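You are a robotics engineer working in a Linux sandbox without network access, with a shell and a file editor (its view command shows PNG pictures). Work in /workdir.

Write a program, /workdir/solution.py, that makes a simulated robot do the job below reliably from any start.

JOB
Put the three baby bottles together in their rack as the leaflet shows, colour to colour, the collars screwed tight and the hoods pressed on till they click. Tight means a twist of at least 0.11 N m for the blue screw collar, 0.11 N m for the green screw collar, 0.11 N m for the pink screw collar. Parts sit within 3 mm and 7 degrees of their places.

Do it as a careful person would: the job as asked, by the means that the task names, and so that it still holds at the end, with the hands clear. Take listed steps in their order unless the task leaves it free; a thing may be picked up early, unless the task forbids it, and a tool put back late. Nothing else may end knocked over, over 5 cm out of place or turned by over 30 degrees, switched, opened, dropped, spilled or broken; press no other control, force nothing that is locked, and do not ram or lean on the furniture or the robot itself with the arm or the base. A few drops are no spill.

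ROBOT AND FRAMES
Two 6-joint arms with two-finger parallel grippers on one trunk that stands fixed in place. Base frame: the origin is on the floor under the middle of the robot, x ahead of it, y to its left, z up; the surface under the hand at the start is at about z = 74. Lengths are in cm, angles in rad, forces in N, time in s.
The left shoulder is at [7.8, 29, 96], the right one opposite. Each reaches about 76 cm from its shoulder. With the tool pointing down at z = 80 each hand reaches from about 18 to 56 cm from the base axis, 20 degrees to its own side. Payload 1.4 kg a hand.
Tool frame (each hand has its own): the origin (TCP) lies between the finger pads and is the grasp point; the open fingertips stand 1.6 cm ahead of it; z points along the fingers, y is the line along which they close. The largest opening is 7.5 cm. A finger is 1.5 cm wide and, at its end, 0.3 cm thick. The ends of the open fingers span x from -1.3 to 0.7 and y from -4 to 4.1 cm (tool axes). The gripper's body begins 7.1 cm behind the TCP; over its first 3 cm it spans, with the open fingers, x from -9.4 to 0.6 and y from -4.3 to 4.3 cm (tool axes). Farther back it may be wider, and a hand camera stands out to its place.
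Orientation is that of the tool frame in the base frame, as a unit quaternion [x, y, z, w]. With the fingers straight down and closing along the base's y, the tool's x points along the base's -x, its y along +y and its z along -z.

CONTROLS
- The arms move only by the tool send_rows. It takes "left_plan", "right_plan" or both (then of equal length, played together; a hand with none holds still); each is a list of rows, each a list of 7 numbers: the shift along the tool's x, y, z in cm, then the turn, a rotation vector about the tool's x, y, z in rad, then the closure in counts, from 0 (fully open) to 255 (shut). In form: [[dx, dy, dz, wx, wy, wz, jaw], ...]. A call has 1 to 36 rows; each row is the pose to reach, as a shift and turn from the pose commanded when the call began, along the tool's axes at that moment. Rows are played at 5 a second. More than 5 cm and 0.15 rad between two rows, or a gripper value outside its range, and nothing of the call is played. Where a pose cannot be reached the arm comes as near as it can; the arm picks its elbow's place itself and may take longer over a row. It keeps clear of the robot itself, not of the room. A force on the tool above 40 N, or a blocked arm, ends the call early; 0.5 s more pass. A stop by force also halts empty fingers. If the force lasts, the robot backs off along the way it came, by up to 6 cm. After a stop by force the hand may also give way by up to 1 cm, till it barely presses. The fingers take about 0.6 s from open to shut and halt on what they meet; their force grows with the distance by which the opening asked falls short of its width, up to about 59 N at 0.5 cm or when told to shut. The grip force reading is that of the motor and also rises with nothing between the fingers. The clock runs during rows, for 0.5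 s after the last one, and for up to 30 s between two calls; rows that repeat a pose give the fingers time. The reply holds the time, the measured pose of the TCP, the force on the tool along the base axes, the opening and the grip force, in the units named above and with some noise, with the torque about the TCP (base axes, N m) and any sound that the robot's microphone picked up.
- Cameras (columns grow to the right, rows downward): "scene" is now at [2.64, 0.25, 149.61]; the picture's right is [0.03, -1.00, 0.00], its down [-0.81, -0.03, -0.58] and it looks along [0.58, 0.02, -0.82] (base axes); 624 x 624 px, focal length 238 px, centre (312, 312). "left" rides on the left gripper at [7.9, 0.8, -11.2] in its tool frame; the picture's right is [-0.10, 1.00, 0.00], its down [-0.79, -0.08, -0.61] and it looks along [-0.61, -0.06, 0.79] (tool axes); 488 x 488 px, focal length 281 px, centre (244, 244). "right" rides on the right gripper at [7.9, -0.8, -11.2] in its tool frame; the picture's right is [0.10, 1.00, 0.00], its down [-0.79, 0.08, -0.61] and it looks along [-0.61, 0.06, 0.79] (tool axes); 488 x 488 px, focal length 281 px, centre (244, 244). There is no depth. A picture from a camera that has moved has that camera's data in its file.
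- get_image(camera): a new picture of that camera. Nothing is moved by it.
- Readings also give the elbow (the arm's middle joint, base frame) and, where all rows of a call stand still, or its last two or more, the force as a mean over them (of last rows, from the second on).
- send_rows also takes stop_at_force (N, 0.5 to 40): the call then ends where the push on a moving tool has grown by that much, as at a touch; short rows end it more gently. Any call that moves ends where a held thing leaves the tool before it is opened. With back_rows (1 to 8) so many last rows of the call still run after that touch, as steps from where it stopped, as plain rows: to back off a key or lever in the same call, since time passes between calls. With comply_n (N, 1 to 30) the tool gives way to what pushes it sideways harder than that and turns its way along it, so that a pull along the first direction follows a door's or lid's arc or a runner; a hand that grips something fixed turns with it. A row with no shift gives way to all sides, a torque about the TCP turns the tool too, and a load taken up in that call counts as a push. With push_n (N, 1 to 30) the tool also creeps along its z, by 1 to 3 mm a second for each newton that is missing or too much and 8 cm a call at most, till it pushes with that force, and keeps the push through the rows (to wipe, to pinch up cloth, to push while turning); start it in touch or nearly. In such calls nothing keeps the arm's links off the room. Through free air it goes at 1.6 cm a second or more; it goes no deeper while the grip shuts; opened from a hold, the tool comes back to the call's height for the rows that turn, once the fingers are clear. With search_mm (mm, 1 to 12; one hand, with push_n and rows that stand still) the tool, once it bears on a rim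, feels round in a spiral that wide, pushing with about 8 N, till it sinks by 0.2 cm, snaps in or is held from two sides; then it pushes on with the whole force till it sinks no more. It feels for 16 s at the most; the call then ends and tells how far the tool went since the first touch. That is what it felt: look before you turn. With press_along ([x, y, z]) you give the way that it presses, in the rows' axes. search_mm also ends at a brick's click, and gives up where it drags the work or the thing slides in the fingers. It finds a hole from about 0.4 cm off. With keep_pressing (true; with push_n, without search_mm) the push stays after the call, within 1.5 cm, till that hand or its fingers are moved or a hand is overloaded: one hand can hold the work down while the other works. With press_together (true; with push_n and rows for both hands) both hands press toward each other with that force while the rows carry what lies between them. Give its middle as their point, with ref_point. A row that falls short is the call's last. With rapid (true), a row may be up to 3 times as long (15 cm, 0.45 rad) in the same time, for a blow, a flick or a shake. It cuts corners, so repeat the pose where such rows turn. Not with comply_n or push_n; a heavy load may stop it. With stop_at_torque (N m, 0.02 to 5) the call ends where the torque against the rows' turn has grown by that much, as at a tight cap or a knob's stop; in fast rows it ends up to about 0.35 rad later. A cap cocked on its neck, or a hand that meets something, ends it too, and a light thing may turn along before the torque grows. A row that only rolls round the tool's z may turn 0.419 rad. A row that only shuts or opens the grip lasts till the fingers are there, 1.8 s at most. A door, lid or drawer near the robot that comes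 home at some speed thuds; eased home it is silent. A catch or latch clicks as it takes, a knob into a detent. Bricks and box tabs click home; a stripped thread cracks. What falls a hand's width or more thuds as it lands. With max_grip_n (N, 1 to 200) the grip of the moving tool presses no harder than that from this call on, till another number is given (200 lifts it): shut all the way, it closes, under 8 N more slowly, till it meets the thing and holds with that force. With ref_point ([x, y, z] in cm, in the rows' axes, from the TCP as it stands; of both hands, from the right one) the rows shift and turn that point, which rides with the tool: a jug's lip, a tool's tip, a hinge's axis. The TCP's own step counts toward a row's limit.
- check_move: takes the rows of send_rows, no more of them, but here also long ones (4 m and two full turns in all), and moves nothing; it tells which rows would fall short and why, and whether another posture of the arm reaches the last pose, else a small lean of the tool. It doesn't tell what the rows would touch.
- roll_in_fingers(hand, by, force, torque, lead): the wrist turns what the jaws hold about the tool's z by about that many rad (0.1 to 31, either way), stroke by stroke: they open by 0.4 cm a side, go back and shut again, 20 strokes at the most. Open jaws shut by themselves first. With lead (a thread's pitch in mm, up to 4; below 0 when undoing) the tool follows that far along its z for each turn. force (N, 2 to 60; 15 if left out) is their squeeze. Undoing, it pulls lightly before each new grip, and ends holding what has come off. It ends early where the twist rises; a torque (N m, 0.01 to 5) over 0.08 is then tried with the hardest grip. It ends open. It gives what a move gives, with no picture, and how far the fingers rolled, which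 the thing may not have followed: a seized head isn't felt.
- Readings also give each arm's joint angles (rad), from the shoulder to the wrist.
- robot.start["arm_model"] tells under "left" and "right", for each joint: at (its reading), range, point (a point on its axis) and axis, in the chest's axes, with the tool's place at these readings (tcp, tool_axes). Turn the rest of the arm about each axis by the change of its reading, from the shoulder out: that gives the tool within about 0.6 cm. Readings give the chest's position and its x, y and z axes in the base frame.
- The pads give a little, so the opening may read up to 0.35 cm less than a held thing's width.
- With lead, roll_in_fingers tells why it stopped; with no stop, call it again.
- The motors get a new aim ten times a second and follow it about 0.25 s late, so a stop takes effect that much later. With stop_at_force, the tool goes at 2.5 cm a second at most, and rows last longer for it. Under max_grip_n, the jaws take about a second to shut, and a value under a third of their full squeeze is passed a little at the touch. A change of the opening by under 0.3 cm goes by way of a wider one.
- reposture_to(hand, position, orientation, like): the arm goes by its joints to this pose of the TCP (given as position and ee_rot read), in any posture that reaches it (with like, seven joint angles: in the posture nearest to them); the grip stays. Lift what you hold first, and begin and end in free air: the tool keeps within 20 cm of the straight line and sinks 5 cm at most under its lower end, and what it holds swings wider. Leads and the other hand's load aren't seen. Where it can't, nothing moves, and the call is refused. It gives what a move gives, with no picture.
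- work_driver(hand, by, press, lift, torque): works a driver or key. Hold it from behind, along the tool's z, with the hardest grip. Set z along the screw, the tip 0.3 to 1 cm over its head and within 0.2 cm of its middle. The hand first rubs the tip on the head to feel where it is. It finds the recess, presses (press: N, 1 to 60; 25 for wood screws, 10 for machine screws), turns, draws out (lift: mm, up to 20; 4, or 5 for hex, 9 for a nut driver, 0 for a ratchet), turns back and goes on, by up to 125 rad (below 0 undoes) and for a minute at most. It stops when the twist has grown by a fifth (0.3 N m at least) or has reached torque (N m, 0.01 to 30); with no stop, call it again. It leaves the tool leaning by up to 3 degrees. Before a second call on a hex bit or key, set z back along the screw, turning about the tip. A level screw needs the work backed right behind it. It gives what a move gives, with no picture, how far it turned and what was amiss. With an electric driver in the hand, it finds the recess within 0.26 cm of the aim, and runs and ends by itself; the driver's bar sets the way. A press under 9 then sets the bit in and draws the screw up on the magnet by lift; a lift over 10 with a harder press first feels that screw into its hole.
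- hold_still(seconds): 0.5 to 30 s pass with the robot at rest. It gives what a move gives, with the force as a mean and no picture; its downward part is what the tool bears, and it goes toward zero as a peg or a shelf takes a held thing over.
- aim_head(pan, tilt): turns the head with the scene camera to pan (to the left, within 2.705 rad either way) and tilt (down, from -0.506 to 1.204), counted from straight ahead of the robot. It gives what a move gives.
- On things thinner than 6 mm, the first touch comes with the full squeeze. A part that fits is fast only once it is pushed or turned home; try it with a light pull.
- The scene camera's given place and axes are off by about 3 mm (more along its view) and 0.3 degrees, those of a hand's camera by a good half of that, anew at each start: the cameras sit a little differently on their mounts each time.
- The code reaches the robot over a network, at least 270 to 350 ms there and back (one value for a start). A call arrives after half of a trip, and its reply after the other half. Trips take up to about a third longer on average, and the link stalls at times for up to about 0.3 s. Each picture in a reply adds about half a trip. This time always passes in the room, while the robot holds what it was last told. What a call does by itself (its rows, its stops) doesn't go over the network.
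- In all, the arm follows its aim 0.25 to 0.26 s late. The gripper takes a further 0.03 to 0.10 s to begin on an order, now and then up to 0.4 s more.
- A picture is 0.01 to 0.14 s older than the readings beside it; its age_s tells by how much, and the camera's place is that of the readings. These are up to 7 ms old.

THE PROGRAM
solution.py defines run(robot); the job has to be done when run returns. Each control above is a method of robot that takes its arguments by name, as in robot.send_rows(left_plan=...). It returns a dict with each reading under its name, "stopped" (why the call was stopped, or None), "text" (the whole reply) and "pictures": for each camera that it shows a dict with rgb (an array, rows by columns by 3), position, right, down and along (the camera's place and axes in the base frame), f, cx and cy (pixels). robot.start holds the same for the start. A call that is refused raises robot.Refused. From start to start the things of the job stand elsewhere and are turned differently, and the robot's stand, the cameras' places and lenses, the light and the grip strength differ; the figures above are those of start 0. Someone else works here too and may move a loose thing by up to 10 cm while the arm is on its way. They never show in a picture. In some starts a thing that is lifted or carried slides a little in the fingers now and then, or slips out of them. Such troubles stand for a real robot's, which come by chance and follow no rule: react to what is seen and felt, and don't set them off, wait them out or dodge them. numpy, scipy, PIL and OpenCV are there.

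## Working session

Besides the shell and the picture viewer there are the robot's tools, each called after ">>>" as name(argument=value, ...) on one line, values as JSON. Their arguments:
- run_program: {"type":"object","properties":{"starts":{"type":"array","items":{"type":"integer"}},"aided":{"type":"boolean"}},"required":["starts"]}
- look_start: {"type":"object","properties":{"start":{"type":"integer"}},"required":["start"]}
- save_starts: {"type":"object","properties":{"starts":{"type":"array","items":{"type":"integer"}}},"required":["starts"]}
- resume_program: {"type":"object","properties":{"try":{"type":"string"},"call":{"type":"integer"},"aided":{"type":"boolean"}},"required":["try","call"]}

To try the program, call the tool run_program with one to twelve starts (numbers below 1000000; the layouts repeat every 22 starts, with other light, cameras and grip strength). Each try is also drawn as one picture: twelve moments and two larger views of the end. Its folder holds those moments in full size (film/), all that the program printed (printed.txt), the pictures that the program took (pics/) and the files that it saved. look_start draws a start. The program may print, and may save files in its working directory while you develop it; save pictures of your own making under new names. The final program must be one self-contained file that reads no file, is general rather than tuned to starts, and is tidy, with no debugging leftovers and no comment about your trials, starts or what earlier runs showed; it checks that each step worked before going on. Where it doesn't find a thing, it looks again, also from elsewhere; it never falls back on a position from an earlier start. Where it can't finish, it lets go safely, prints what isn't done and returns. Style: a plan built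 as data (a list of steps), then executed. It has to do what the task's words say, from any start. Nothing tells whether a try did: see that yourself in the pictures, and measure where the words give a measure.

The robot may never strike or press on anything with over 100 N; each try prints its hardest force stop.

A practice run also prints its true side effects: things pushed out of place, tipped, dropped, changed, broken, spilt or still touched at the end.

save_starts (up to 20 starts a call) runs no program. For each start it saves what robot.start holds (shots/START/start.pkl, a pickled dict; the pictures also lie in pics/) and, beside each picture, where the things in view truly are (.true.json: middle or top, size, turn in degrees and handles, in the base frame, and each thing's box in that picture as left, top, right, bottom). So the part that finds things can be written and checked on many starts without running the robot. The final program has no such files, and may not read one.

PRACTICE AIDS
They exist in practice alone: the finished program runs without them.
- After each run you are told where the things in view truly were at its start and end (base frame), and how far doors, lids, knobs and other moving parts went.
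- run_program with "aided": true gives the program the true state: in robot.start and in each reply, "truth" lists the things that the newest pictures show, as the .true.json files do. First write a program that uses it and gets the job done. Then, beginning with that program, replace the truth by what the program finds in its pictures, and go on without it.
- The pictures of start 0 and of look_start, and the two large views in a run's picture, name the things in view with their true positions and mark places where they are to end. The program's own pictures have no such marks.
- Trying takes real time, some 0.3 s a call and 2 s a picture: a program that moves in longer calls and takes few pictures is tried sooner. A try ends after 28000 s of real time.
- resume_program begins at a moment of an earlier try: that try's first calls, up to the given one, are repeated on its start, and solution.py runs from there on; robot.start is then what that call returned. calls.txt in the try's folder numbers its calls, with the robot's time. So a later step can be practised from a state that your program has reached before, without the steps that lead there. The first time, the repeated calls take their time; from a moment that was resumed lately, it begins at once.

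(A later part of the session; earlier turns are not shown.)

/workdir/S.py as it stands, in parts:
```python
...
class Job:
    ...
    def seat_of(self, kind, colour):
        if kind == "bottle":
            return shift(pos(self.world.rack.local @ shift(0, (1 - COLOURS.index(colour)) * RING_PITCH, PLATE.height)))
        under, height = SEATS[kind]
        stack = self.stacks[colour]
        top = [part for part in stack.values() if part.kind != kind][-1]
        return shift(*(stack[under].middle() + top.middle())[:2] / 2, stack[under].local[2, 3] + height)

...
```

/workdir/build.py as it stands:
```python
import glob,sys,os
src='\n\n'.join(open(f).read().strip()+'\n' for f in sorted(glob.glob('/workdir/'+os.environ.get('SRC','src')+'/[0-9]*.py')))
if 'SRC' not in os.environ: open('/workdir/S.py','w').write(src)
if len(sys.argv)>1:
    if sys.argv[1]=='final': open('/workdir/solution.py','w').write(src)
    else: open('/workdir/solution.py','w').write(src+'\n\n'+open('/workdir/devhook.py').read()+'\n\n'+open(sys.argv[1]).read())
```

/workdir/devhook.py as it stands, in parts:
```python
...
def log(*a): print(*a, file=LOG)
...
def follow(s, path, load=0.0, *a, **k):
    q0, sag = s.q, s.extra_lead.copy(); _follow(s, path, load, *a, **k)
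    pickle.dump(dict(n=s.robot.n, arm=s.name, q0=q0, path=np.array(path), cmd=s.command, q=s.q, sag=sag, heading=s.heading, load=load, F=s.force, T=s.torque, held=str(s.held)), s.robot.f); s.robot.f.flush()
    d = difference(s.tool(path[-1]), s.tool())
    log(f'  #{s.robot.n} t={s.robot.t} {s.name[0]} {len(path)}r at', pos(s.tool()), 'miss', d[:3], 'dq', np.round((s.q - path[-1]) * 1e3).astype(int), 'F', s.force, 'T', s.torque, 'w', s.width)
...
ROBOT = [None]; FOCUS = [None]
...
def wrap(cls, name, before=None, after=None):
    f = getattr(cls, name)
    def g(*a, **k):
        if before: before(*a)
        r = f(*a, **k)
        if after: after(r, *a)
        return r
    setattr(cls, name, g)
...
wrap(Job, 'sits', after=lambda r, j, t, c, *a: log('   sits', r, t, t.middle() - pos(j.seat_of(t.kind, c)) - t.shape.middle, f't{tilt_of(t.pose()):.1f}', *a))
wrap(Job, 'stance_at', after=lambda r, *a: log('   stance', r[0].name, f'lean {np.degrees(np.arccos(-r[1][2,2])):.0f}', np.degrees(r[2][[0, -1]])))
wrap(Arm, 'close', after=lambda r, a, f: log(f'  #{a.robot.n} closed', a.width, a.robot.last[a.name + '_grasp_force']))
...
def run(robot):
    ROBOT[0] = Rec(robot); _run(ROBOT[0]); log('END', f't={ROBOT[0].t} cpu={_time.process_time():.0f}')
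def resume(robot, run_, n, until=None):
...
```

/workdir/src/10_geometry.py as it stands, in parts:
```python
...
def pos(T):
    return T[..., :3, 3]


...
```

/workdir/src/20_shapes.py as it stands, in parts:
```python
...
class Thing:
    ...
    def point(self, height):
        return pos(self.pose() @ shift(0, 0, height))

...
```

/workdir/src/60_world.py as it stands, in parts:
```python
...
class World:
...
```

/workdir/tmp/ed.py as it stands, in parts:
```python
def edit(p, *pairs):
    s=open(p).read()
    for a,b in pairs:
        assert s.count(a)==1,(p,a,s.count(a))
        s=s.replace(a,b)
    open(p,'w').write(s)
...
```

```bash
cd /workdir && cat src/10_geometry.py src/20_shapes.py
```

```text
from collections import Counter, namedtuple
from contextlib import suppress

import cv2
import numpy as np
from scipy.optimize import linear_sum_assignment
from scipy.spatial import cKDTree
from scipy.spatial.transform import Rotation

cv2.setNumThreads(1)

# ---------------------------------------------------------------------------
# Poses are 4 x 4 matrices (cm); every helper takes whole stacks of them.
# ---------------------------------------------------------------------------

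TABLE = 74.0
UP = np.array([0.0, 0.0, 1.0])
rad = np.radians


class Trouble(Exception):
    """A step did not go as it should."""


def norm(v):
    return np.sqrt((np.asarray(v) ** 2).sum(-1))


def unit(v):
    return v / (norm(v)[..., None] + 1e-12)


def rot(axis, angle):
    angle = np.asarray(angle, float)
    i, j = (axis + 1) % 3, (axis + 2) % 3
    T = np.zeros(angle.shape + (4, 4))
    T[..., axis, axis] = T[..., 3, 3] = 1
    T[..., i, i] = T[..., j, j] = np.cos(angle)
    T[..., j, i] = np.sin(angle)
    T[..., i, j] = -T[..., j, i]
    return T


def shift(x, y=None, z=None):
    p = np.asarray(x, float) if y is None else np.stack(np.broadcast_arrays(x, y, z), -1)
    T = np.zeros(p.shape[:-1] + (4, 4)) + np.eye(4)
    T[..., :3, 3] = p
    return T


def pos(T):
    return T[..., :3, 3]


def axes(T):
    return T[..., :3, :3]


def inv(T):
    out = T.copy()
    out[..., :3, :3] = np.swapaxes(axes(T), -1, -2)
    out[..., :3, 3] = -(axes(out) @ pos(T)[..., None])[..., 0]
    return out


def apply(T, points):
    return points @ np.swapaxes(axes(T), -1, -2) + pos(T)[..., None, :]


def turn_matrix(w):
    return Rotation.from_rotvec(np.reshape(w, (-1, 3))).as_matrix().reshape(np.shape(w) + (3,))


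def turn_vector(R):
    return Rotation.from_matrix(R.reshape(-1, 3, 3)).as_rotvec().reshape(R.shape[:-1])


def displaced(T, d):
    """T shifted by d[:3] and turned about its own origin by d[3:], in its parent's axes."""
    out = shift(pos(T) + d[..., :3])
    out[..., :3, :3] = turn_matrix(d[..., 3:]) @ axes(T)
    return out


def difference(A, B):
    """The displacement that takes A to B."""
    return np.concatenate([pos(B) - pos(A), turn_vector(axes(B) @ np.swapaxes(axes(A), -1, -2))], -1)


def along(point, axis):
    """A pose at point whose z lies along axis."""
    return shift(point) @ rot(2, np.arctan2(axis[..., 1], axis[..., 0])) @ rot(1, np.arccos(np.clip(axis[..., 2], -1, 1)))


def angle_between(a, b):
    return np.arccos(np.clip((unit(a) * unit(b)).sum(-1), -1, 1))


def grid(*ranges):
    return np.stack(np.meshgrid(*ranges, indexing="ij"), -1).reshape(-1, len(ranges)).astype(float)


def along_line(corners, step):
    """Points and tangents, about step apart, on a polyline."""
    corners = np.asarray(corners, float)
    points, tangents = [], []
    for a, b in zip(corners[:-1], corners[1:]):
        n = max(1, int(norm(b - a) / step + 0.5))
        points.append(a + (b - a) * ((np.arange(n) + 0.5) / n)[:, None])
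        tangents.append(np.tile(unit(b - a), (n, 1)))
    return np.vstack(points), np.vstack(tangents)


# ---------------------------------------------------------------------------
# Kinematics of one arm: swivel, three pitch joints, wrist yaw and wrist roll.
# ---------------------------------------------------------------------------

UPPER_ARM, FOREARM, FOREARM_BEND, WRIST_LINK = 26.4, np.hypot(6, 24.5), np.arctan2(6, 24.5), 7.4
WRIST_TO_TCP = np.array([4.4, 0.0, 16.63])
JOINT_LOW = np.array([-2.5, -1.53, 0.035, -1.536, -1.536, -2.059])
JOINT_HIGH = np.array([2.5, 2.05, 3.05, 1.536, 1.536, 2.059])


def skeleton(base, q):
    """Shoulder, elbow, end of the forearm and wrist."""
    pitch = np.cumsum(q[..., 1:4], -1) - [0, FOREARM_BEND, 0]
    links = np.array([UPPER_ARM, FOREARM, WRIST_LINK])
    zero = np.zeros(pitch.shape[:-1] + (1,))
    r = 2 + np.concatenate([zero, np.cumsum(links * np.sin(pitch), -1)], -1)
    z = np.concatenate([zero, np.cumsum(links * np.cos(pitch), -1)], -1)
    return base + np.stack([r * np.cos(q[..., :1]), r * np.sin(q[..., :1]), z], -1)


def forward(base, q):
    turn = rot(2, q[..., 0]) @ rot(1, q[..., 1:4].sum(-1)) @ rot(0, q[..., 4]) @ rot(2, q[..., 5])
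    return shift(skeleton(base, q)[..., 3, :]) @ turn @ shift(WRIST_TO_TCP)


def slack(q):
    """How far (rad) the joints stay from a limit or a straight elbow."""
    return np.minimum(np.minimum(q - JOINT_LOW, JOINT_HIGH - q).min(-1), 0.4 * (q[..., 2] - FOREARM_BEND))


def backward(base, T):
    """Joint angles for T and their slack, which is negative out of reach."""
    wrist = pos(T) - axes(T) @ WRIST_TO_TCP - base
    swivel = np.arctan2(wrist[..., 1], wrist[..., 0])
    M = rot(2, -swivel) @ T
    pitch = np.arctan2(M[..., 0, 2], M[..., 2, 2]) % (2 * np.pi)
    r = norm(wrist[..., :2]) - 2 - WRIST_LINK * np.sin(pitch)
    z = wrist[..., 2] - WRIST_LINK * np.cos(pitch)
    c = (r * r + z * z - UPPER_ARM ** 2 - FOREARM ** 2) / (2 * UPPER_ARM * FOREARM)
    bend = np.arccos(np.clip(c, -1, 1))
    shoulder = np.arctan2(r, z) - np.arctan2(FOREARM * np.sin(bend), UPPER_ARM + FOREARM * np.cos(bend))
    elbow = bend + FOREARM_BEND
    q = np.stack([swivel, shoulder, elbow, pitch - shoulder - elbow,
                  -np.arcsin(np.clip(M[..., 1, 2], -1, 1)), np.arctan2(M[..., 1, 0], M[..., 1, 1])], -1)
    return q, np.where(c < 1, slack(q), 1 - c)


def jacobian(base, q):
    """How the tool shifts and turns with each joint."""
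    T, swivel = forward(base, q), rot(2, q[..., 0])
    pitched = swivel @ rot(1, q[..., 1:4].sum(-1))
    spins = np.stack([swivel[..., :3, 2]] + [swivel[..., :3, 1]] * 3 + [pitched[..., :3, 0], T[..., :3, 2]], -2)
    points = skeleton(base, q)[..., [0, 0, 1, 2, 3, 3], :]
    points[..., 0, :] = base
    return np.swapaxes(np.concatenate([np.cross(spins, pos(T)[..., None, :] - points), spins], -1), -1, -2)
# ---------------------------------------------------------------------------
# Shapes: their visible edges, what they hide and how far a point is from them.
# Tangents run so that the shape lies on the same side of every outer edge.
# ---------------------------------------------------------------------------

CREASE, BODY, BAND = range(3)


class Lathe:
    """A body of revolution about z; its section runs out along the bottom, up and in again."""

    CELL, PAD = 0.05, 7.0

    def __init__(self, section, band=None, ball=None):
        self.section = np.array(section + section[:1], float)
        self.band, self.ball = band, ball
        self.radius, self.height = self.section.max(0)
        self.middle = np.array([0, 0, self.height / 2])
        self.reach = np.hypot(self.radius, self.height / 2)
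        self.runs = np.diff(self.section, axis=0)
        self.normals = unit(self.runs[:, ::-1] * [1, -1])
        core = self.section[:-1] - 0.012 * (self.normals + np.roll(self.normals, 1, 0)) * (self.section[:-1, :1] > 0)
        self.core = np.vstack([core, core[:1]])
        size = ((np.array([self.height + 2 * self.PAD, self.radius + self.PAD])) / self.CELL).astype(int)
        solid = cv2.fillPoly(np.zeros(size, "u1"), [np.round((self.section + [0, self.PAD]) / self.CELL).astype("i4")], 1)
        self.field = self.CELL * (cv2.distanceTransform(1 - solid, cv2.DIST_L2, 5) - cv2.distanceTransform(solid, cv2.DIST_L2, 5))
        self.girths = self.CELL * (solid * np.arange(size[1])).max(1)
        self.rims = self.circles(self.section[cv2.convexHull(self.section.astype("f4"), returnPoints=False)[:, 0]], 0.7)
        self.skin = self.circles(np.vstack([along_line(self.section, 1.1)[0], self.section]), 1.1)
        self.skin = self.skin[np.unique(np.round(self.skin / 1.1), axis=0, return_index=True)[1]]

    @staticmethod
    def circles(rings, step):
        turns = [np.linspace(0, 2 * np.pi, max(4, int(2 * np.pi * r / step)), endpoint=False) for r, _ in rings]
        return np.vstack([np.stack([r * np.cos(a), r * np.sin(a), z + 0 * a], 1) for (r, z), a in zip(rings, turns) if r > 0])

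    def distance(self, points):
        r = np.hypot(points[..., 0], points[..., 1]) / self.CELL + 0.5
        z = (points[..., 2] + self.PAD) / self.CELL + 0.5
        rows, columns = self.field.shape
        return self.field[np.clip(z, 0, rows - 1).astype(int), np.clip(r, 0, columns - 1).astype(int)]

    def breadth(self, points):
        """How far the body extends along y, to either side, at points of its xz plane."""
        girth = self.girths[np.clip((points[..., 2] + self.PAD) / self.CELL + 0.5, 0, len(self.girths) - 1).astype(int)]
        return np.sqrt(np.maximum(girth ** 2 - points[..., 0] ** 2, 0))

    def hides(self, points, eye):
        """Whether the body lies between each point and the eye."""
        D, far = unit(eye - points), norm(eye - points)[:, None]
        (r0, z0), (dr, dz) = self.core[:-1].T, np.diff(self.core, axis=0).T
        dz = np.where(abs(dz) < 1e-4, 1e-4, dz)
        e, f = r0 + dr / dz * (points[:, 2:] - z0), dr / dz * D[:, 2:]
        a = (D[:, :2] ** 2).sum(1)[:, None] - f * f + 1e-12
        b = (points[:, :2] * D[:, :2]).sum(1)[:, None] - e * f
        square = b * b - a * ((points[:, :2] ** 2).sum(1)[:, None] - e * e)
        t = (np.array([-1, 1])[:, None, None] * np.sqrt(np.maximum(square, 0)) - b) / a
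        part = (points[:, 2:] + t * D[:, 2:] - z0) / dz
        return ((square > 0) & (part >= 0) & (part <= 1) & (t > 0.06) & (t < far)).any((0, 2))

    def edges(self, eye, step):
        """Points, tangents and sorts of the outline, the creases and the band's borders as the eye sees them."""
        off, bearing = np.hypot(*eye[:2]) + 1e-9, np.arctan2(eye[1], eye[0])
        rows = []

        def circle(r, z, normals, sharp, outward, sort):
            count = max(6, int(2 * np.pi * r / step))
            a = (np.arange(count) + 0.5) * 2 * np.pi / count
            front, back = (n[0] * (off * np.cos(a) - r) + n[1] * (eye[2] - z) > 0 for n in normals)
            block = np.tile([r, z, 0, 0, 0, 1.0, *outward, 0], (count, 1))
            block[:, 2], block[:, 8] = a, np.where(front != back, BODY, sort)
            rows.append(block[(front != back) | (front & sharp)])

        for i, (start, run, n) in enumerate(zip(self.section, self.runs, self.normals)):
            cosine = (start[0] - n[1] * (eye[2] - start[1]) / n[0]) / off if abs(n[0]) > 1e-6 and start[0] + run[0] / 2 > 0 else 2
            if abs(cosine) < 1:
                points, tangents = along_line([start, start + run], step)
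                banded = (self.band[0] < points[:, 1]) & (points[:, 1] < self.band[1]) if self.band else np.zeros(len(points))
                for sign in (1, -1):
                    rows.append(np.c_[points, np.full(len(points), sign * np.arccos(cosine)), tangents,
                                      np.tile([0, *n], (len(points), 1)), BODY + banded])
            if start[0] > 0:
                circle(*start, (self.normals[i - 1], n), self.normals[i - 1] @ n < 0.64, unit(self.normals[i - 1] + n), CREASE)
        for z, way in zip(self.band or (), (-1, 1)):
            circle(self.radius + 0.01, z, [(1, 0), (1, 0)], True, (0, way), BAND)
        r, z, a, dr, dz, round_, nr, nz, sorts = np.vstack(rows).T
        c, s = np.cos(a + bearing), np.sin(a + bearing)
        points, tangents = np.stack([r * c, r * s, z], 1), np.stack([dr * c - round_ * s, dr * s + round_ * c, dz], 1)
        across = unit(np.cross(tangents, points - eye))
        way = np.where((across * np.stack([nr * c, nr * s, nz], 1)).sum(1) < 0, -1, 1)[:, None]
        sorts[(sorts == BODY) & self.hides(points + 0.2 * way * across + 0.3 * unit(eye - points), 2 * points - eye)] = CREASE
        shown = ~self.hides(points, eye)
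        return points[shown], (tangents * way)[shown], sorts[shown].astype(int)


class Slab:
    """A box that stands on z = 0 with its middle over the origin."""

    def __init__(self, *size):
        self.half = np.array(size, float) / 2
        self.height = size[2]
        self.middle, self.reach = self.half * UP, norm(self.half)

    def distance(self, points):
        out = abs(points - self.middle) - self.half
        return norm(np.maximum(out, 0)) + np.minimum(out.max(-1), 0)

    def edges(self, eye, step):
        corners = self.half[:2] * np.array([[1, 1], [1, -1], [-1, -1], [-1, 1], [1, 1]])
        lines = []
        for a, b in zip(corners[:-1], corners[1:]):
            z = 0 if (a + b) @ (eye[:2] - a) > 0 else self.height
            lines.append(along_line([[*a, z], [*b, z]], 2 * step))
        points, tangents = map(np.vstack, zip(*lines))
        return points, tangents, np.full(len(points), BODY)


# A ball is the height and radius of the plainest blob of a part.
SHAPES = {
    "bottle": Lathe([(0, 0), (2.2, 0), (2.56, 0.42), (2.54, 7.55), (2.05, 8.35), (2.05, 9.8), (1.77, 9.8), (1.77, 8.25), (2.28, 7.2), (2.28, 0.3),
                     (0, 0.3)], band=(3.1, 5.7), ball=(4.4, 2.5)),
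    "tube": Lathe([(0, 0), (0.4, 0), (0.4, 5.32), (1.64, 6.75), (1.64, 7.76), (2.02, 7.76), (2.02, 7.96), (1.22, 7.96), (1.22, 8.92),
                   (0.97, 8.92), (0.97, 7.95), (0, 7.95)], ball=(7.3, 1.8)),
    "insert": Lathe([(0, 0), (0.82, 0), (0.97, 0.85), (1.1, 0.85), (1.1, 1.7), (0, 1.7)], ball=(0.9, 1.15)),
    "teat": Lathe([(0, 0), (2.03, 0), (2.03, 0.3), (1.57, 0.3), (1.57, 2.23), (1.1, 2.88), (0.57, 3.5), (0.57, 4.3), (0.45, 4.62), (0, 4.7)],
                  ball=(1.2, 2.0)),
    "collar": Lathe([(2.19, 0), (2.51, 0), (2.55, 1.88), (2.12, 1.88), (2.12, 2.55), (1.6, 2.55), (1.6, 1.68), (2.19, 1.68)], ball=(1.2, 2.55)),
    "hood": Lathe([(0, 0), (2.49, 0), (2.45, 1.35), (2.43, 3.0), (2.19, 4.17), (1.59, 4.78), (0, 4.8)], ball=(2.2, 2.8)),
}
RING = Lathe([(2.65, 0.8), (3.08, 0.8), (3.08, 2.8), (2.82, 2.8), (2.65, 2.5)])
POST = Lathe([(0, 0.8), (1.0, 0.8), (1.0, 4.8), (0.55, 4.8), (0.55, 2.0), (0, 2.0)])
PLATE, BOARD, LEAFLET = Slab(9.5, 28, 0.8), Slab(30, 24.5, 0.8), Slab(30, 42, 0.5)

# Tints on the red-green and yellow-blue axes, counted from the grey of the table; (0, 0) stands for none.
TINTS = {"blue": (-0.58, -0.66), "green": (-0.68, 0.26), "pink": (0.76, 0.04), "insert": (0.63, 1.05), "teat": (0.22, 0.44),
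         "tube": (-0.06, -0.1), "bottle": (-0.05, -0.1), "board": (0.33, 0.59), None: (0, 0)}
COLOURS = ("blue", "green", "pink")


class Piece:
    """A shape at an offset, with a tint for each sort of its edges."""

    def __init__(self, shape, offset=(0, 0, 0), body=None, band=None, depth=1.0):
        self.shape, self.offset = shape, shift(offset)
        self.tints = depth * np.array([TINTS[None], TINTS[body], TINTS[band]])


class Thing:
    """A rigid thing; its pose is in the tool's frame while it is held."""

    def __init__(self, kind, pose, colour=None, pieces=None):
        self.kind, self.colour, self.local = kind, colour, pose
        self.pieces = pieces or [Piece(SHAPES[kind], body=kind if kind in TINTS else colour, band=colour, depth=0.45 if kind == "hood" else 1)]
        self.shape = self.pieces[0].shape
        self.holder = None
        self.seated = self.clicked = False

    def __str__(self):
        return f"{self.colour} {self.kind}" if self.colour else self.kind

    def pose(self):
        return self.holder.tool() @ self.local if self.holder else self.local

    def point(self, height):
        return pos(self.pose() @ shift(0, 0, height))

    def middle(self):
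        return self.point(self.shape.height / 2)

    def nudge(self, d):
        self.local = displaced(self.local, d)

    def scatter(self, spread):
        """The covariance of the pose under shifts and turns of this spread, about the TCP if held, else about the middle."""
        link = np.eye(6)
        link[:3, 3:] = np.cross(np.eye(3), pos(self.local) - (0 if self.holder else self.middle())).T
        return link @ np.diag(np.square(spread)) @ link.T

    def distance(self, points):
        return np.min([piece.shape.distance(apply(inv(self.pose() @ piece.offset), points)) for piece in self.pieces], 0)


# The gripper in its tool frame: the outline of a finger (y counts from its pad) and spheres (x, y, z, radius).
FINGER_OUTLINE = np.array([[0.53, 1.36, -2.3], [0.62, 0.57, -0.4], [0.51, 0.39, 1.6], [0.77, 0, 1.6], [-0.67, -0.05, 1.48], [-3.39, 0.32, -0.86]])
FINGER_HULL = np.vstack([FINGER_OUTLINE, [[0.7, 3.3, -5.6], [0.7, 0, -5.6], [-5.3, 0, -3.5], [-9.5, 0, -5.4], [-9.5, 3.0, -5.6]]])
FINGER_POINTS = np.vstack([[[0.7, 0, 1.6], [0.7, 0.38, 1.6], [0, 0.2, 1.6], [-0.8, 0, 1.6], [-0.8, 0.38, 1.6]]] + [along_line(line, step)[0] for line, step in (
    ([[0.7, 0, 1.6], [0.7, 0, -5.5]], 1.0), ([[0.7, 0.38, 1.6], [0.7, 0.6, -0.4], [0.7, 1.4, -2.3], [0.7, 3.0, -5.5]], 0.9),
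    ([[-0.8, 0, 1.6], [-5.5, 0, -3.5], [-9.5, 0, -5.4]], 1.2), ([[-0.8, 0.38, 1.6], [-3.0, 0.7, -0.8], [-5.5, 1.7, -3.5], [-9.0, 2.8, -5.4]], 1.2),
    ([[-0.4, 0.5, 0.6], [-2.0, 1.6, -2.5], [-4.0, 3.0, -5.5]], 1.4))])
HAND_SPHERES = np.vstack([
    np.c_[grid(np.linspace(-9, 0, 5), np.linspace(-3.6, 3.6, 5), [-6.4]), np.full(25, 1.1)],
    np.c_[grid([-8, -4.4, -0.8], [-2.8, 2.8], [-7.8]), np.full(6, 2.0)],
    [[-4.4, 0, z, 3.6] for z in (-10.5, -13.5, -16.5, -19)],
    [[x, 0, -12.2, 1.4] for x in (0, 2, 4, 6)]])


def finger_points(points, width):
    return np.vstack([(points + [0, width / 2, 0]) * [1, side, 1] for side in (1, -1)])
```

```bash
cd /workdir && cat src/30_view.py src/45_find.py
```

```text
# ---------------------------------------------------------------------------
# Pictures, and one Gaussian estimate of all poses that they correct.
# ---------------------------------------------------------------------------

BLURS = (5, 2.5, 1.3, 0.7)


def likeness(distance, tint):
    return 1 / (1 + (distance / (0.06 + 0.3 * norm(tint))) ** 2)


class Estimate:
    """The joint covariance of everything that can be nudged."""

    def __init__(self):
        self.blocks, self.cov = {}, np.zeros((0, 0))

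    def reset(self, item, cov):
        """Forget what was known of item."""
        if item not in self.blocks:
            self.blocks[item] = slice(len(self.cov), len(self.cov) + len(cov))
            self.cov = np.pad(self.cov, (0, len(cov)))
        self.loosen(item, cov, keep=0.0)

    def loosen(self, item, cov, keep=1.0):
        block = self.blocks[item]
        self.cov[block] *= np.reshape(keep, (-1, 1))
        self.cov[:, block] *= keep
        self.cov[block, block] += (np.diag(np.square(cov)) if np.ndim(cov) == 1 else cov) + 1e-10 * np.eye(len(cov))

    def of(self, item):
        return self.cov[self.blocks[item], self.blocks[item]]

    def nudge(self, d):
        for item, block in self.blocks.items():
            item.nudge(d[block])


class Mount:
    """How a camera sits off its given place, in its own axes, and the tint that it gives to grey."""

    def __init__(self):
        self.offset, self.grey = np.eye(4), None

    def nudge(self, d):
        self.offset = displaced(self.offset, d)


class View:
    """One picture. With an arm it is that hand's, and follows the estimate of the hand's pose."""

    def __init__(self, picture, mount, arm=None):
        self.mount, self.arm, self.held = mount, arm, arm and arm.held
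        u, _, vt = np.linalg.svd(np.array([picture["right"], picture["down"], picture["along"]]).T)
        self.given = shift(picture["position"])
        self.given[:3, :3] = u @ vt
        if arm:
            self.q, self.width = arm.q.copy(), arm.width
            self.given = inv(forward(arm.base, arm.reading)) @ self.given
        self.f, self.centre, self.size = picture["f"], np.array([picture["cx"], picture["cy"]]) - 0.5, len(picture["rgb"])
        r, g, b = np.moveaxis(np.log(cv2.GaussianBlur(picture["rgb"].astype("f4"), (0, 0), 0.6) + 12), -1, 0)
        self.tones = np.dstack([(r + g + b) / 3, 1.5 * (r - g), 1.2 * ((r + g) / 2 - b)])
        self.blurs = {}
        self.locate()
        self.cover = np.zeros((self.size, self.size), "u1")
        if arm:
            self.mask_gripper()
        self.balance()

    def balance(self):
        """Take the camera's colour cast, as seen on the table, out of the tones."""
        if self.mount.grey is None:
            points = grid(np.arange(25, 75, 0.7), np.arange(-55, 55, 0.7), [TABLE])
            tints, grey = self.sample(self.tones, self.project(points[self.shows(points)]))[:, 1:], np.array([0.06, 0.13])
            for reach in (0.3, 0.15, 0.08, 0.05):
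                grey = np.median(tints[norm(tints - grey) < max(reach, np.percentile(norm(tints - grey), 5))], 0)
            self.mount.grey = grey
        self.tones[..., 1:] -= self.mount.grey

    def locate(self):
        self.tool = self.arm.tool(self.q) if self.arm else np.eye(4)
        self.pose = self.tool @ self.given @ self.mount.offset
        self.eye = pos(self.pose)

    def mask_gripper(self):
        """Mark the fingers with 1 and the gripper's body with 2."""
        body = grid([-9.7, 0.7], [-4.6, 4.6], [-5.4, -9.5])
        for value, hull in [(1, half) for half in np.split(finger_points(FINGER_HULL, self.width), 2)] + [(2, body)]:
            hull = cv2.convexHull(np.round(self.project(apply(self.tool, hull))).astype("i4"))
            cv2.fillConvexPoly(self.cover, hull, value)
            cv2.polylines(self.cover, [hull], True, value, 9)
        self.cover[int(0.82 * self.size):, int(0.15 * self.size):int(0.85 * self.size)] = 2

    def project(self, points, pose=None):
        local = apply(inv(self.pose if pose is None else pose), points)
        return self.centre + self.f * local[..., :2] / np.maximum(local[..., 2:], 0.5)

    def scale(self, points):
        """Pixels to the centimetre at these points."""
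        return self.f / norm(points - self.eye)

    def blur_for(self, point, length):
        return BLURS[abs(np.log(np.array(BLURS) / (length * self.scale(point)))).argmin()]

    def sample(self, image, pixels):
        flat = pixels.reshape(-1, pixels.shape[-2], 2).astype("f4")
        return cv2.remap(image, flat, None, cv2.INTER_LINEAR, borderMode=cv2.BORDER_REPLICATE).reshape(pixels.shape[:-1] + image.shape[2:])

    def shows(self, points):
        """Whether points fall in the picture and clear of the gripper."""
        pixels = self.project(points)
        inside = ((pixels > 3) & (pixels < self.size - 4)).all(-1) & ((points - self.eye) @ self.pose[:3, 2] > 2)
        column, row = np.moveaxis(np.clip(pixels + 0.5, 0, self.size - 1).astype(int), -1, 0)
        cover = self.cover[row, column]
        if self.arm:
            between = abs((points - pos(self.tool)) @ self.tool[:3, 1]) < self.width / 2 + 0.3 * (self.held is not None)
            cover = np.where((cover == 1) & between, 0, cover)
        return inside & (cover == 0)

    def normals(self, points, tangents):
        pixels = self.project(points)
        return pixels, unit(self.project(points + 0.01 * tangents) - pixels)[..., ::-1] * [1, -1]

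    def find_edges(self, pixels, normals, tints, reach):
        """Distance along each normal to the likeliest edge in the picture, and that edge's strength."""
        steps = np.arange(-reach - 2.5, reach + 2.6, 0.5)
        line, side = pixels[:, None] + normals[:, None] * steps[:, None], normals[:, None, ::-1] * [-1, 1]
        tones = sum(self.sample(self.tones, line + k * side) for k in (-1, 0, 1)) / 3
        unlike = norm(tones[..., 1:] - tints[:, None])
        sense = np.tanh((unlike[:, 8:] - unlike[:, :-8]) / 0.06) * tints.any(1)[:, None]
        slope = norm(tones[:, 2:] - tones[:, :-2]) + 1e-6
        left, inner, right = slope[:, 2:-4], slope[:, 3:-3], slope[:, 4:-2]
        score = ((inner >= left) & (inner > right)) * np.sqrt(np.minimum(inner, 0.2)) * np.exp(-0.5 * (steps[4:-4] / (0.8 * reach)) ** 2) * (1 + 0.5 * sense)
        best, each = score.argmax(1) + 3, np.arange(len(score))
        # Tones are logarithms, which pulls an edge toward its dark side; its place is taken from plain brightness.
        before, top, after = ((np.log(slope) + tones[:, 1:-1, 0])[each, best + k] for k in (-2, 0, 2))
        offset = np.clip(0.5 * (after - before) / np.maximum(2 * top - before - after, 0.15), -0.8, 0.8)
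        return steps[best + 1] + offset, slope[each, best] * (score.max(1) > 0)

    def blurred(self, blur):
        """The direction of the edges round each pixel, as a doubled angle, and the tint there."""
        if blur not in self.blurs:
            dx, dy = (cv2.Sobel(self.tones, -1, k, 1 - k) / 8 for k in (1, 0))
            xx, xy, yy = (dx * dx).sum(2), (dx * dy).sum(2), (dy * dy).sum(2)
            field = np.dstack([xx - yy, 2 * xy]) / (xx + yy + 0.03 ** 2)[..., None]
            self.blurs[blur] = cv2.GaussianBlur(field, (0, 0), blur), cv2.GaussianBlur(self.tones[..., 1:], (0, 0), 0.5 * blur)
        return self.blurs[blur]

    def agreement(self, pixels, normals, tints, blur):
        """How well edges lie on the picture's edges, with their own tint on the inner side."""
        field, tint = self.blurred(blur)
        found = self.sample(field, pixels)
        nx, ny = normals[..., 0], normals[..., 1]
        aligned = (nx * nx - ny * ny) * found[..., 0] + 2 * nx * ny * found[..., 1]
        outside, inside = (norm(self.sample(tint, pixels + way * (0.5 + blur) * normals) - tints.astype("f4")) for way in (1, -1))
        tinted = np.tanh((outside - inside) / 0.06) * likeness(inside, tints)
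        return np.where(tints.any(-1), 0.6 * (aligned + tinted), aligned) * ((pixels > 0) & (pixels < self.size)).all(-1)

    def hidden(self, points, things):
        hidden = np.zeros(len(points), bool)
        for thing in things:
            for piece in thing.pieces:
                if isinstance(piece.shape, Lathe):
                    back = inv(thing.pose() @ piece.offset)
                    local, eye = apply(back, points), apply(back, self.eye[None])[0]
                    sight = unit(eye - local)
                    near = norm(piece.shape.middle - local) ** 2 - ((piece.shape.middle - local) * sight).sum(1) ** 2 < piece.shape.reach ** 2
                    if near.any():
                        hidden[near] |= piece.shape.hides(local[near], eye)
        return hidden

    def outline(self, thing, others=(), spacing=4.0):
        """Points and tangents, in the thing's own frame, and tints of the edges that this picture should show."""
        pose, found = thing.pose(), [np.zeros((0, 8))]
        for piece in thing.pieces:
            shape, eye = piece.shape, apply(inv(pose @ piece.offset), self.eye[None])[0]
            far = norm(eye - shape.middle)
            if far < shape.reach or angle_between((shape.middle - eye) @ axes(pose).T, self.pose[:3, 2]) < 0.9 + shape.reach / far:
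                points, tangents, sorts = shape.edges(eye, spacing * far / self.f)
                found.append(np.c_[points + pos(piece.offset), tangents, piece.tints[sorts]])
        found = np.vstack(found)
        found = found[self.shows(apply(pose, found[:, :3]))]
        found = found[~self.hidden(apply(pose, found[:, :3]), [other for other in others if other is not thing or len(thing.pieces) > 1])]
        cells = np.round(self.project(apply(pose, found[:, :3])) / (0.6 * spacing)) @ [1, 1000]
        found = found[np.sort(np.unique(cells, return_index=True)[1])]
        return found[:, :3], found[:, 3:6], found[:, 6:]
# ---------------------------------------------------------------------------
# Finding the furniture and the loose parts in pictures.
# ---------------------------------------------------------------------------

RING_PITCH, POST_PITCH = 9.3, 9.5

# The ways in which a part can rest: the tilt of its axis (degrees) and how unlikely that is.
STANCES = {
    "bottle": [(0, 0), (90, 0.02), (180, 0.05)],
    "tube": [(78.5, 0), (180, 0.05)],
    "insert": [(0, 0), (180, 0.01), (85, 0.04)],
    "teat": [(0, 0), (106, 0.04)],
    "collar": [(0, 0), (180, 0.04), (90, 0.04)],
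    "hood": [(0, 0), (180, 0.07), (90, 0.06)],
}


def find_flat(view, thing, span, turn_span=0.1):
    """Slide and turn a piece of furniture, within these spans, to where the picture shows it best."""
    for blur, step, turn in ((2.5, 1.0, 0.07), (1.3, 0.4, 0.025), (0.7, 0.15, 0.008)):
        points, tangents, tints = view.outline(thing, spacing=3)
        normals = view.normals(apply(thing.local, points), tangents @ axes(thing.local).T)[1]
        steps, turns = (size * np.arange(-round(limit / size), round(limit / size) + 1) for size, limit in ((step, span), (turn, turn_span)))
        poses = displaced(thing.local, grid(steps, steps, [0], [0], [0], turns))
        scores = np.concatenate([view.agreement(view.project(apply(part, points)), normals, tints, blur).mean(1)
                                 for part in np.array_split(poses, 1 + len(poses) // 400)])
        thing.local, span, turn_span = poses[scores.argmax()], 2 * step, turn
    return scores.max()


def floor_under(points, furniture):
    """The height of the table, or of the board or plate on it, under each point."""
    floor = np.full(points.shape[:-1], TABLE)
    for thing in furniture:
        inside = (abs(apply(inv(thing.local), points)[..., :2]) < thing.shape.half[:2]).all(-1)
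        floor[inside] = TABLE + thing.shape.height
    return floor


def rested(shape, poses, furniture):
    """The poses, raised or lowered till the shape just touches the floor."""
    points = apply(poses, np.vstack([shape.rims, shape.skin]))
    return shift(0, 0, (floor_under(points, furniture) - points[..., 2]).max(-1)) @ poses


def on_the_level(shape, poses, furniture):
    feet = apply(poses, shape.rims[::3])
    return np.ptp(floor_under(feet + 0.4 * unit(feet - feet.mean(-2, keepdims=True)), furniture), axis=-1) == 0


def settled(kind, poses, furniture):
    """The poses as the floor would have them: clear of any step, a part takes one of its stances."""
    shape, stances, axis = SHAPES[kind], rad([tilt for tilt, _ in STANCES[kind]]), poses[..., :3, 2]
    centre, tilt = shift(0, 0, shape.ball[0]), angle_between(axis, UP)
    turn = (stances[abs(tilt[..., None] - stances).argmin(-1)] - tilt) * on_the_level(shape, poses, furniture)
    moves = np.concatenate([0 * axis, unit(np.cross(UP, axis)) * turn[..., None]], -1)
    return rested(shape, displaced(poses @ centre, moves) @ inv(centre), furniture)


def stance_poses(kind):
    """Every resting attitude of a part, with its ball at the origin, and how unlikely each is."""
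    rows = np.array([(heading, rad(tilt), odds) for tilt, odds in STANCES[kind]
                     for heading in np.linspace(0, 2 * np.pi, 24 if 0 < tilt < 180 else 1, endpoint=False)])
    return rot(2, rows[:, 0]) @ rot(1, rows[:, 1]) @ shift(0, 0, -SHAPES[kind].ball[0]), rows[:, 2]


class Finder:
    """Looks for loose parts in a few pictures; known things hide what lies behind them."""

    def __init__(self, views, furniture, known, spots):
        self.views, self.furniture, self.known = views, furniture, list(known)
        self.spots = spots + UP * (floor_under(spots, furniture) - spots[:, 2])[:, None]
        self.random = np.random.default_rng(0)

    def blobs(self, thing, height):
        """How much a ball of the thing's tint seems to float at this height over each spot."""
        centres, tints = self.spots + height * UP, thing.pieces[0].tints
        tint = tints[BAND if thing.shape.band else BODY].astype("f4")
        turns = np.linspace(0, 2 * np.pi, 12, endpoint=False)
        normals = np.stack([np.cos(turns), np.sin(turns)], 1)
        total, weights = np.zeros(len(centres)), np.full(len(centres), 2.0)
        for view in self.views:
            shown = np.flatnonzero(view.shows(centres))
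            if len(shown):
                scale, pixels = view.scale(centres[shown]), view.project(centres[shown])[:, None]
                rim = thing.shape.ball[1] * scale[:, None, None] * normals
                like = likeness(norm(view.blurred(2.5)[1] - tint), tint).astype("f4")
                filled = sum(share * view.sample(like, pixels + part * rim) for part, share in ((0.45, 0.35), (0.8, 0.35), (1.4, -0.7)))
                rimmed = view.agreement(pixels + rim, normals, tints[BODY], view.blur_for(centres[shown].mean(0), 0.2 * thing.shape.ball[1]))
                total[shown] += np.minimum(scale, 8) * (filled + rimmed).mean(1)
                weights[shown] += np.minimum(scale, 8)
        return total / weights

    def witnesses(self, point):
        """The pictures that show a point best."""
        around = point + grid([-2, 2], [-2, 2], [0])
        worth = [(view.shows(around) & ~view.hidden(around, self.known)).mean() ** 2 * min(view.scale(point), 10) for view in self.views]
        return [self.views[k] for k in np.argsort(worth)[::-1][:3] if worth[k] > 0.2 * max(worth)]

    def scores(self, thing, poses, views, length, slide=0):
        """The mean agreement of the thing's edges at each of some poses close to its own."""
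        total, count = np.zeros(len(poses)), 12.0
        for view in views:
            points, tangents, tints = view.outline(thing, self.known, 3.0 if length < 0.3 else 4.5)
            if len(points):
                normals = view.normals(apply(thing.local, points), tangents @ axes(thing.local).T)[1]
                slides = grid(*[np.arange(-slide, slide + 1)] * 2) * 0.08 * view.scale(thing.middle())
                pixels = view.project(apply(poses, points)) + slides[:, None, None]
                weights = np.where(tints.any(1), 1, 0.5)
                total += (view.agreement(pixels, normals, tints, view.blur_for(thing.middle(), length)) @ weights).max(0)
                count += weights.sum()
        return total / count

    def polish(self, thing, views):
        """Shift and tilt a thing on the floor till it fits best; it prefers to lie low."""
        centre = shift(0, 0, thing.shape.ball[0])
        for size, length in ((1, 0.35), (0.6, 0.35), (0.5, 0.18), (0.25, 0.18)):
            moves = self.random.normal(size=(90, 6)) * size * [0.4, 0.4, 0, 0.12, 0.12, 0.1] * np.minimum(np.arange(90), 1)[:, None]
            moves[::2, 3:5] = 0
            poses = settled(thing.kind, displaced(thing.local @ centre, moves) @ inv(centre), self.furniture)
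            thing.local = poses[(self.scores(thing, poses, views, length) - 0.12 * pos(poses @ centre)[:, 2]).argmax()]
        return self.score(thing, views)

    def score(self, thing, views):
        return self.scores(thing, thing.local[None], views, 0.15, slide=3)[0]

    def taken(self, points, radius):
        """Whether a ball of this radius at each point would sit in a known thing."""
        taken = np.zeros(points.shape[:-1], bool)
        for thing in self.known:
            for piece in thing.pieces:
                if isinstance(piece.shape, Lathe):
                    height, size = piece.shape.ball or (2.0, piece.shape.radius)
                    taken |= norm(points - pos(thing.pose() @ piece.offset @ shift(0, 0, height))) < 0.7 * (size + radius)
        return taken

    def best_at(self, kind, colour, centres):
        """The best fit of a part whose ball is about over the centre given for each of its stances, with its score."""
        views, trials = self.witnesses(centres.mean(0) + 2 * UP), []
        for attitude, odds, centre in zip(*stance_poses(kind), centres):
            thing = Thing(kind, rested(SHAPES[kind], shift(centre) @ attitude, self.furniture), colour)
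            poses = shift(grid(*[np.arange(-2, 3) * 0.2 * thing.shape.ball[1]] * 2, [0])) @ thing.local
            scores = self.scores(thing, poses, views, 0.35)
            thing.local = poses[scores.argmax()]
            trials.append((scores.max() - odds, odds, thing))
        trials = sorted(trials, key=lambda trial: -trial[0])[:4]
        return max(((self.polish(thing, views) - odds, thing) for score, odds, thing in trials if score >= trials[0][0] - 0.08),
                   key=lambda trial: trial[0])

    def band_fits(self, thing):
        """Whether the thing's band, if it has one, shows the thing's own colour."""
        if not thing.shape.band:
            return True
        points, tint = apply(thing.local, Lathe.circles([(thing.shape.radius + 0.02, np.mean(thing.shape.band))], 0.4)), np.zeros(2)
        for view in self.witnesses(thing.middle()):
            tint += (view.shows(points) & ~view.hidden(points, self.known + [thing])) @ view.sample(view.tones, view.project(points))[:, 1:]
        return thing.colour == max(COLOURS, key=lambda colour: unit(np.array(TINTS[colour])) @ tint)

    def find(self, kind, colour, count=1, least=0.36):
        """Up to count parts of one sort."""
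        probe, trials = Thing(kind, np.eye(4), colour), []
        heights = np.round(-apply(stance_poses(kind)[0], probe.shape.rims)[..., 2].min(1) * 2) / 2
        maps = {height: self.blobs(probe, height) * ~self.taken(self.spots + height * UP, probe.shape.ball[1]) for height in set(heights)}
        best = np.max(list(maps.values()), 0)
        for _ in range(6 + 4 * count):
            if best.max() < 0.05 or sum(score > 0.58 for score, _ in trials) >= count:
                break
            near = np.flatnonzero(norm((self.spots - self.spots[best.argmax()])[:, :2]) < 2.5)
            best[near] = 0
            score, thing = self.best_at(kind, colour, self.spots[[near[maps[height][near].argmax()] for height in heights]])
            ball = thing.point(thing.shape.ball[0])
            rivals = [trial for trial in trials if norm(trial[1].point(thing.shape.ball[0]) - ball) < 1.5 * thing.shape.ball[1]
                      or norm(trial[1].middle() - thing.middle()) < 2]
            if score > max([least] + [rival for rival, _ in rivals]) and not self.taken(ball, thing.shape.ball[1]) and self.band_fits(thing):
                trials = [trial for trial in trials if trial not in rivals] + [(score, thing)]
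        trials.sort(key=lambda trial: -trial[0])
        self.known += [thing for _, thing in trials[:count]]
        return [thing for _, thing in trials[:count]]
```

```bash
cd /workdir && cat tmp/ed.py && cat tmp/none.py && cat dev.py | head -60 && python3 - <<'E'
import sys; sys.path.insert(0,'tmp')
from ed import *
edit('devhook.py',
 ("sag=sag, heading=s.heading, load=load", "sag=sag, reading=s.reading, load=load"),
 ("wrap(Job, 'stance_at'", """wrap(Arm, 'dip', before=lambda a, p, d: log('   DIP', np.array(d), 'offset', JOB[0].offset_now(a.held)), after=lambda r, a, p, d: log('   dipped', JOB[0].offset_now(a.held)))
JOB = [None]; COL = [None]
wrap(Job, 'enter', before=lambda j, t, leg, c, g: (JOB.__setitem__(0, j), COL.__setitem__(0, c)), after=lambda r, j, t, *a: log('   ENTER', t, r))
Job.offset_now = lambda j, t: t.point(0) - pos(j.seat_of(t.kind, COL[0]))
_second = World.second_guess
def second_guess(s, fit, doubted, item, cov, merit):
    m = merit(fit); r = _second(s, fit, doubted, item, cov, merit); log(f'   second guess {item if isinstance(item, Thing) else "arm"} {m:.2f} ->', f'{merit(r):.2f} TAKEN' if r is not fit else 'kept'); return r
World.second_guess = second_guess
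wrap(Job, 'stance_at'"""),
 ("log('END', f't={ROBOT[0].t} cpu={_time.process_time():.0f}')", "log('END', f't={ROBOT[0].t} cpu={_time.process_time():.0f}', 'MB', __import__('resource').getrusage(0).ru_maxrss // 1024)"))
E
python3 build.py tmp/none.py && python3 -c "import solution" ; rm -f log.txt; free -m; nproc; df -h /workdir | tail -1
```

```text
def edit(p, *pairs):
    s=open(p).read()
    for a,b in pairs:
        assert s.count(a)==1,(p,a,s.count(a))
        s=s.replace(a,b)
    open(p,'w').write(s)
def between(p,a,b,new):
    s=open(p).read(); i=s.index(a); j=s.index(b,i) if b else len(s); open(p,'w').write(s[:i]+new+s[j:])

"""offline helpers"""
import sys; sys.path.insert(0,'/workdir')
import S, pickle, glob, os
from S import *
np.set_printoptions(precision=2, suppress=True, linewidth=200)
def _shared(): return dict(SHAPES, RING=RING, POST=POST, PLATE=PLATE, BOARD=BOARD, LEAFLET=LEAFLET)
def restore(name, robot=None):
    class U(pickle.Unpickler):
        def persistent_load(s, k): return robot if k == 'robot' else _shared()[k]
    return U(open(name, 'rb')).load()
def load(name):
    """world, view (as before the fit), truth"""
    w, arm, p, truth = restore(name)
    p = dict(p, rgb=cv2.imdecode(p['rgb'], 1)); v = View(p, arm.mount if arm else w.head, arm); v.rgb = p['rgb']
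    return w, v, truth
def calls(run):
    out = []
    with open(f'/workdir/runs/{run}/calls.pkl', 'rb') as f:
        while True:
            try: out.append(pickle.load(f))
            except EOFError: return out
def side_view(v, pose, r=3.4, z0=-.5, z1=11.5, k=60):
    """picture resampled on the plane through the thing's axis, facing the camera"""
    eye = apply(inv(pose), v.eye[None])[0]; b = np.arctan2(eye[1], eye[0])
    Z, R = np.meshgrid(np.arange(z1, z0, -1 / k), np.arange(-r, r, 1 / k), indexing='ij')
    d = np.hypot(*eye[:2]); c = abs(R) / d
    a = b + np.sign(R) * np.arccos(c)
    P = np.stack([abs(R) * np.cos(a), abs(R) * np.sin(a), Z], -1)
    px = v.project(apply(pose, P.reshape(-1, 3))).reshape(R.shape + (2,)).astype('f4')
    im = cv2.remap(v.rgb[..., ::-1].copy(), px, None, cv2.INTER_CUBIC)
    for z in range(int(np.ceil(z0)), int(z1) + 1):
        y = int((z1 - z) * k); cv2.line(im, (0, y), (12, y), (0, 255, 255)); cv2.putText(im, str(z), (12, y + 4), 0, .4, (0, 255, 255))
    for x in range(-int(r), int(r) + 1):
        X = int((x + r) * k); cv2.line(im, (X, 0), (X, 12), (0, 255, 255))
    return im
def kind_of(n): return 'hood' if 'hood' in n else n.split()[-1]
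def true_pose(t):
    T = rot(2, rad(t['yaw'])) @ rot(0, rad(t['tilt'])) if t['tilt'] else np.eye(4)
    return shift(t['centre']) @ T @ shift(0, 0, -t['size'][2] / 2)
def survey_dir(s): return glob.glob(f'/workdir/runs/02[23]_start{s}')[0]
def truth_of(s):
    out = []
    for t in pickle.load(open(survey_dir(s) + '/truth.pkl', 'rb')):
        k = kind_of(t['name'])
        if k in SHAPES and not any(kind_of(o['name']) == k and norm(np.array(o['centre']) - t['centre']) < 1.5 for o in out): out.append(t)
    return out
               total        used        free      shared  buff/cache   available
Mem:            3987         392        3525          13         296        3595
Swap:              0           0           0
2
/dev/vda        252G  4.4G   77G   6% /
```

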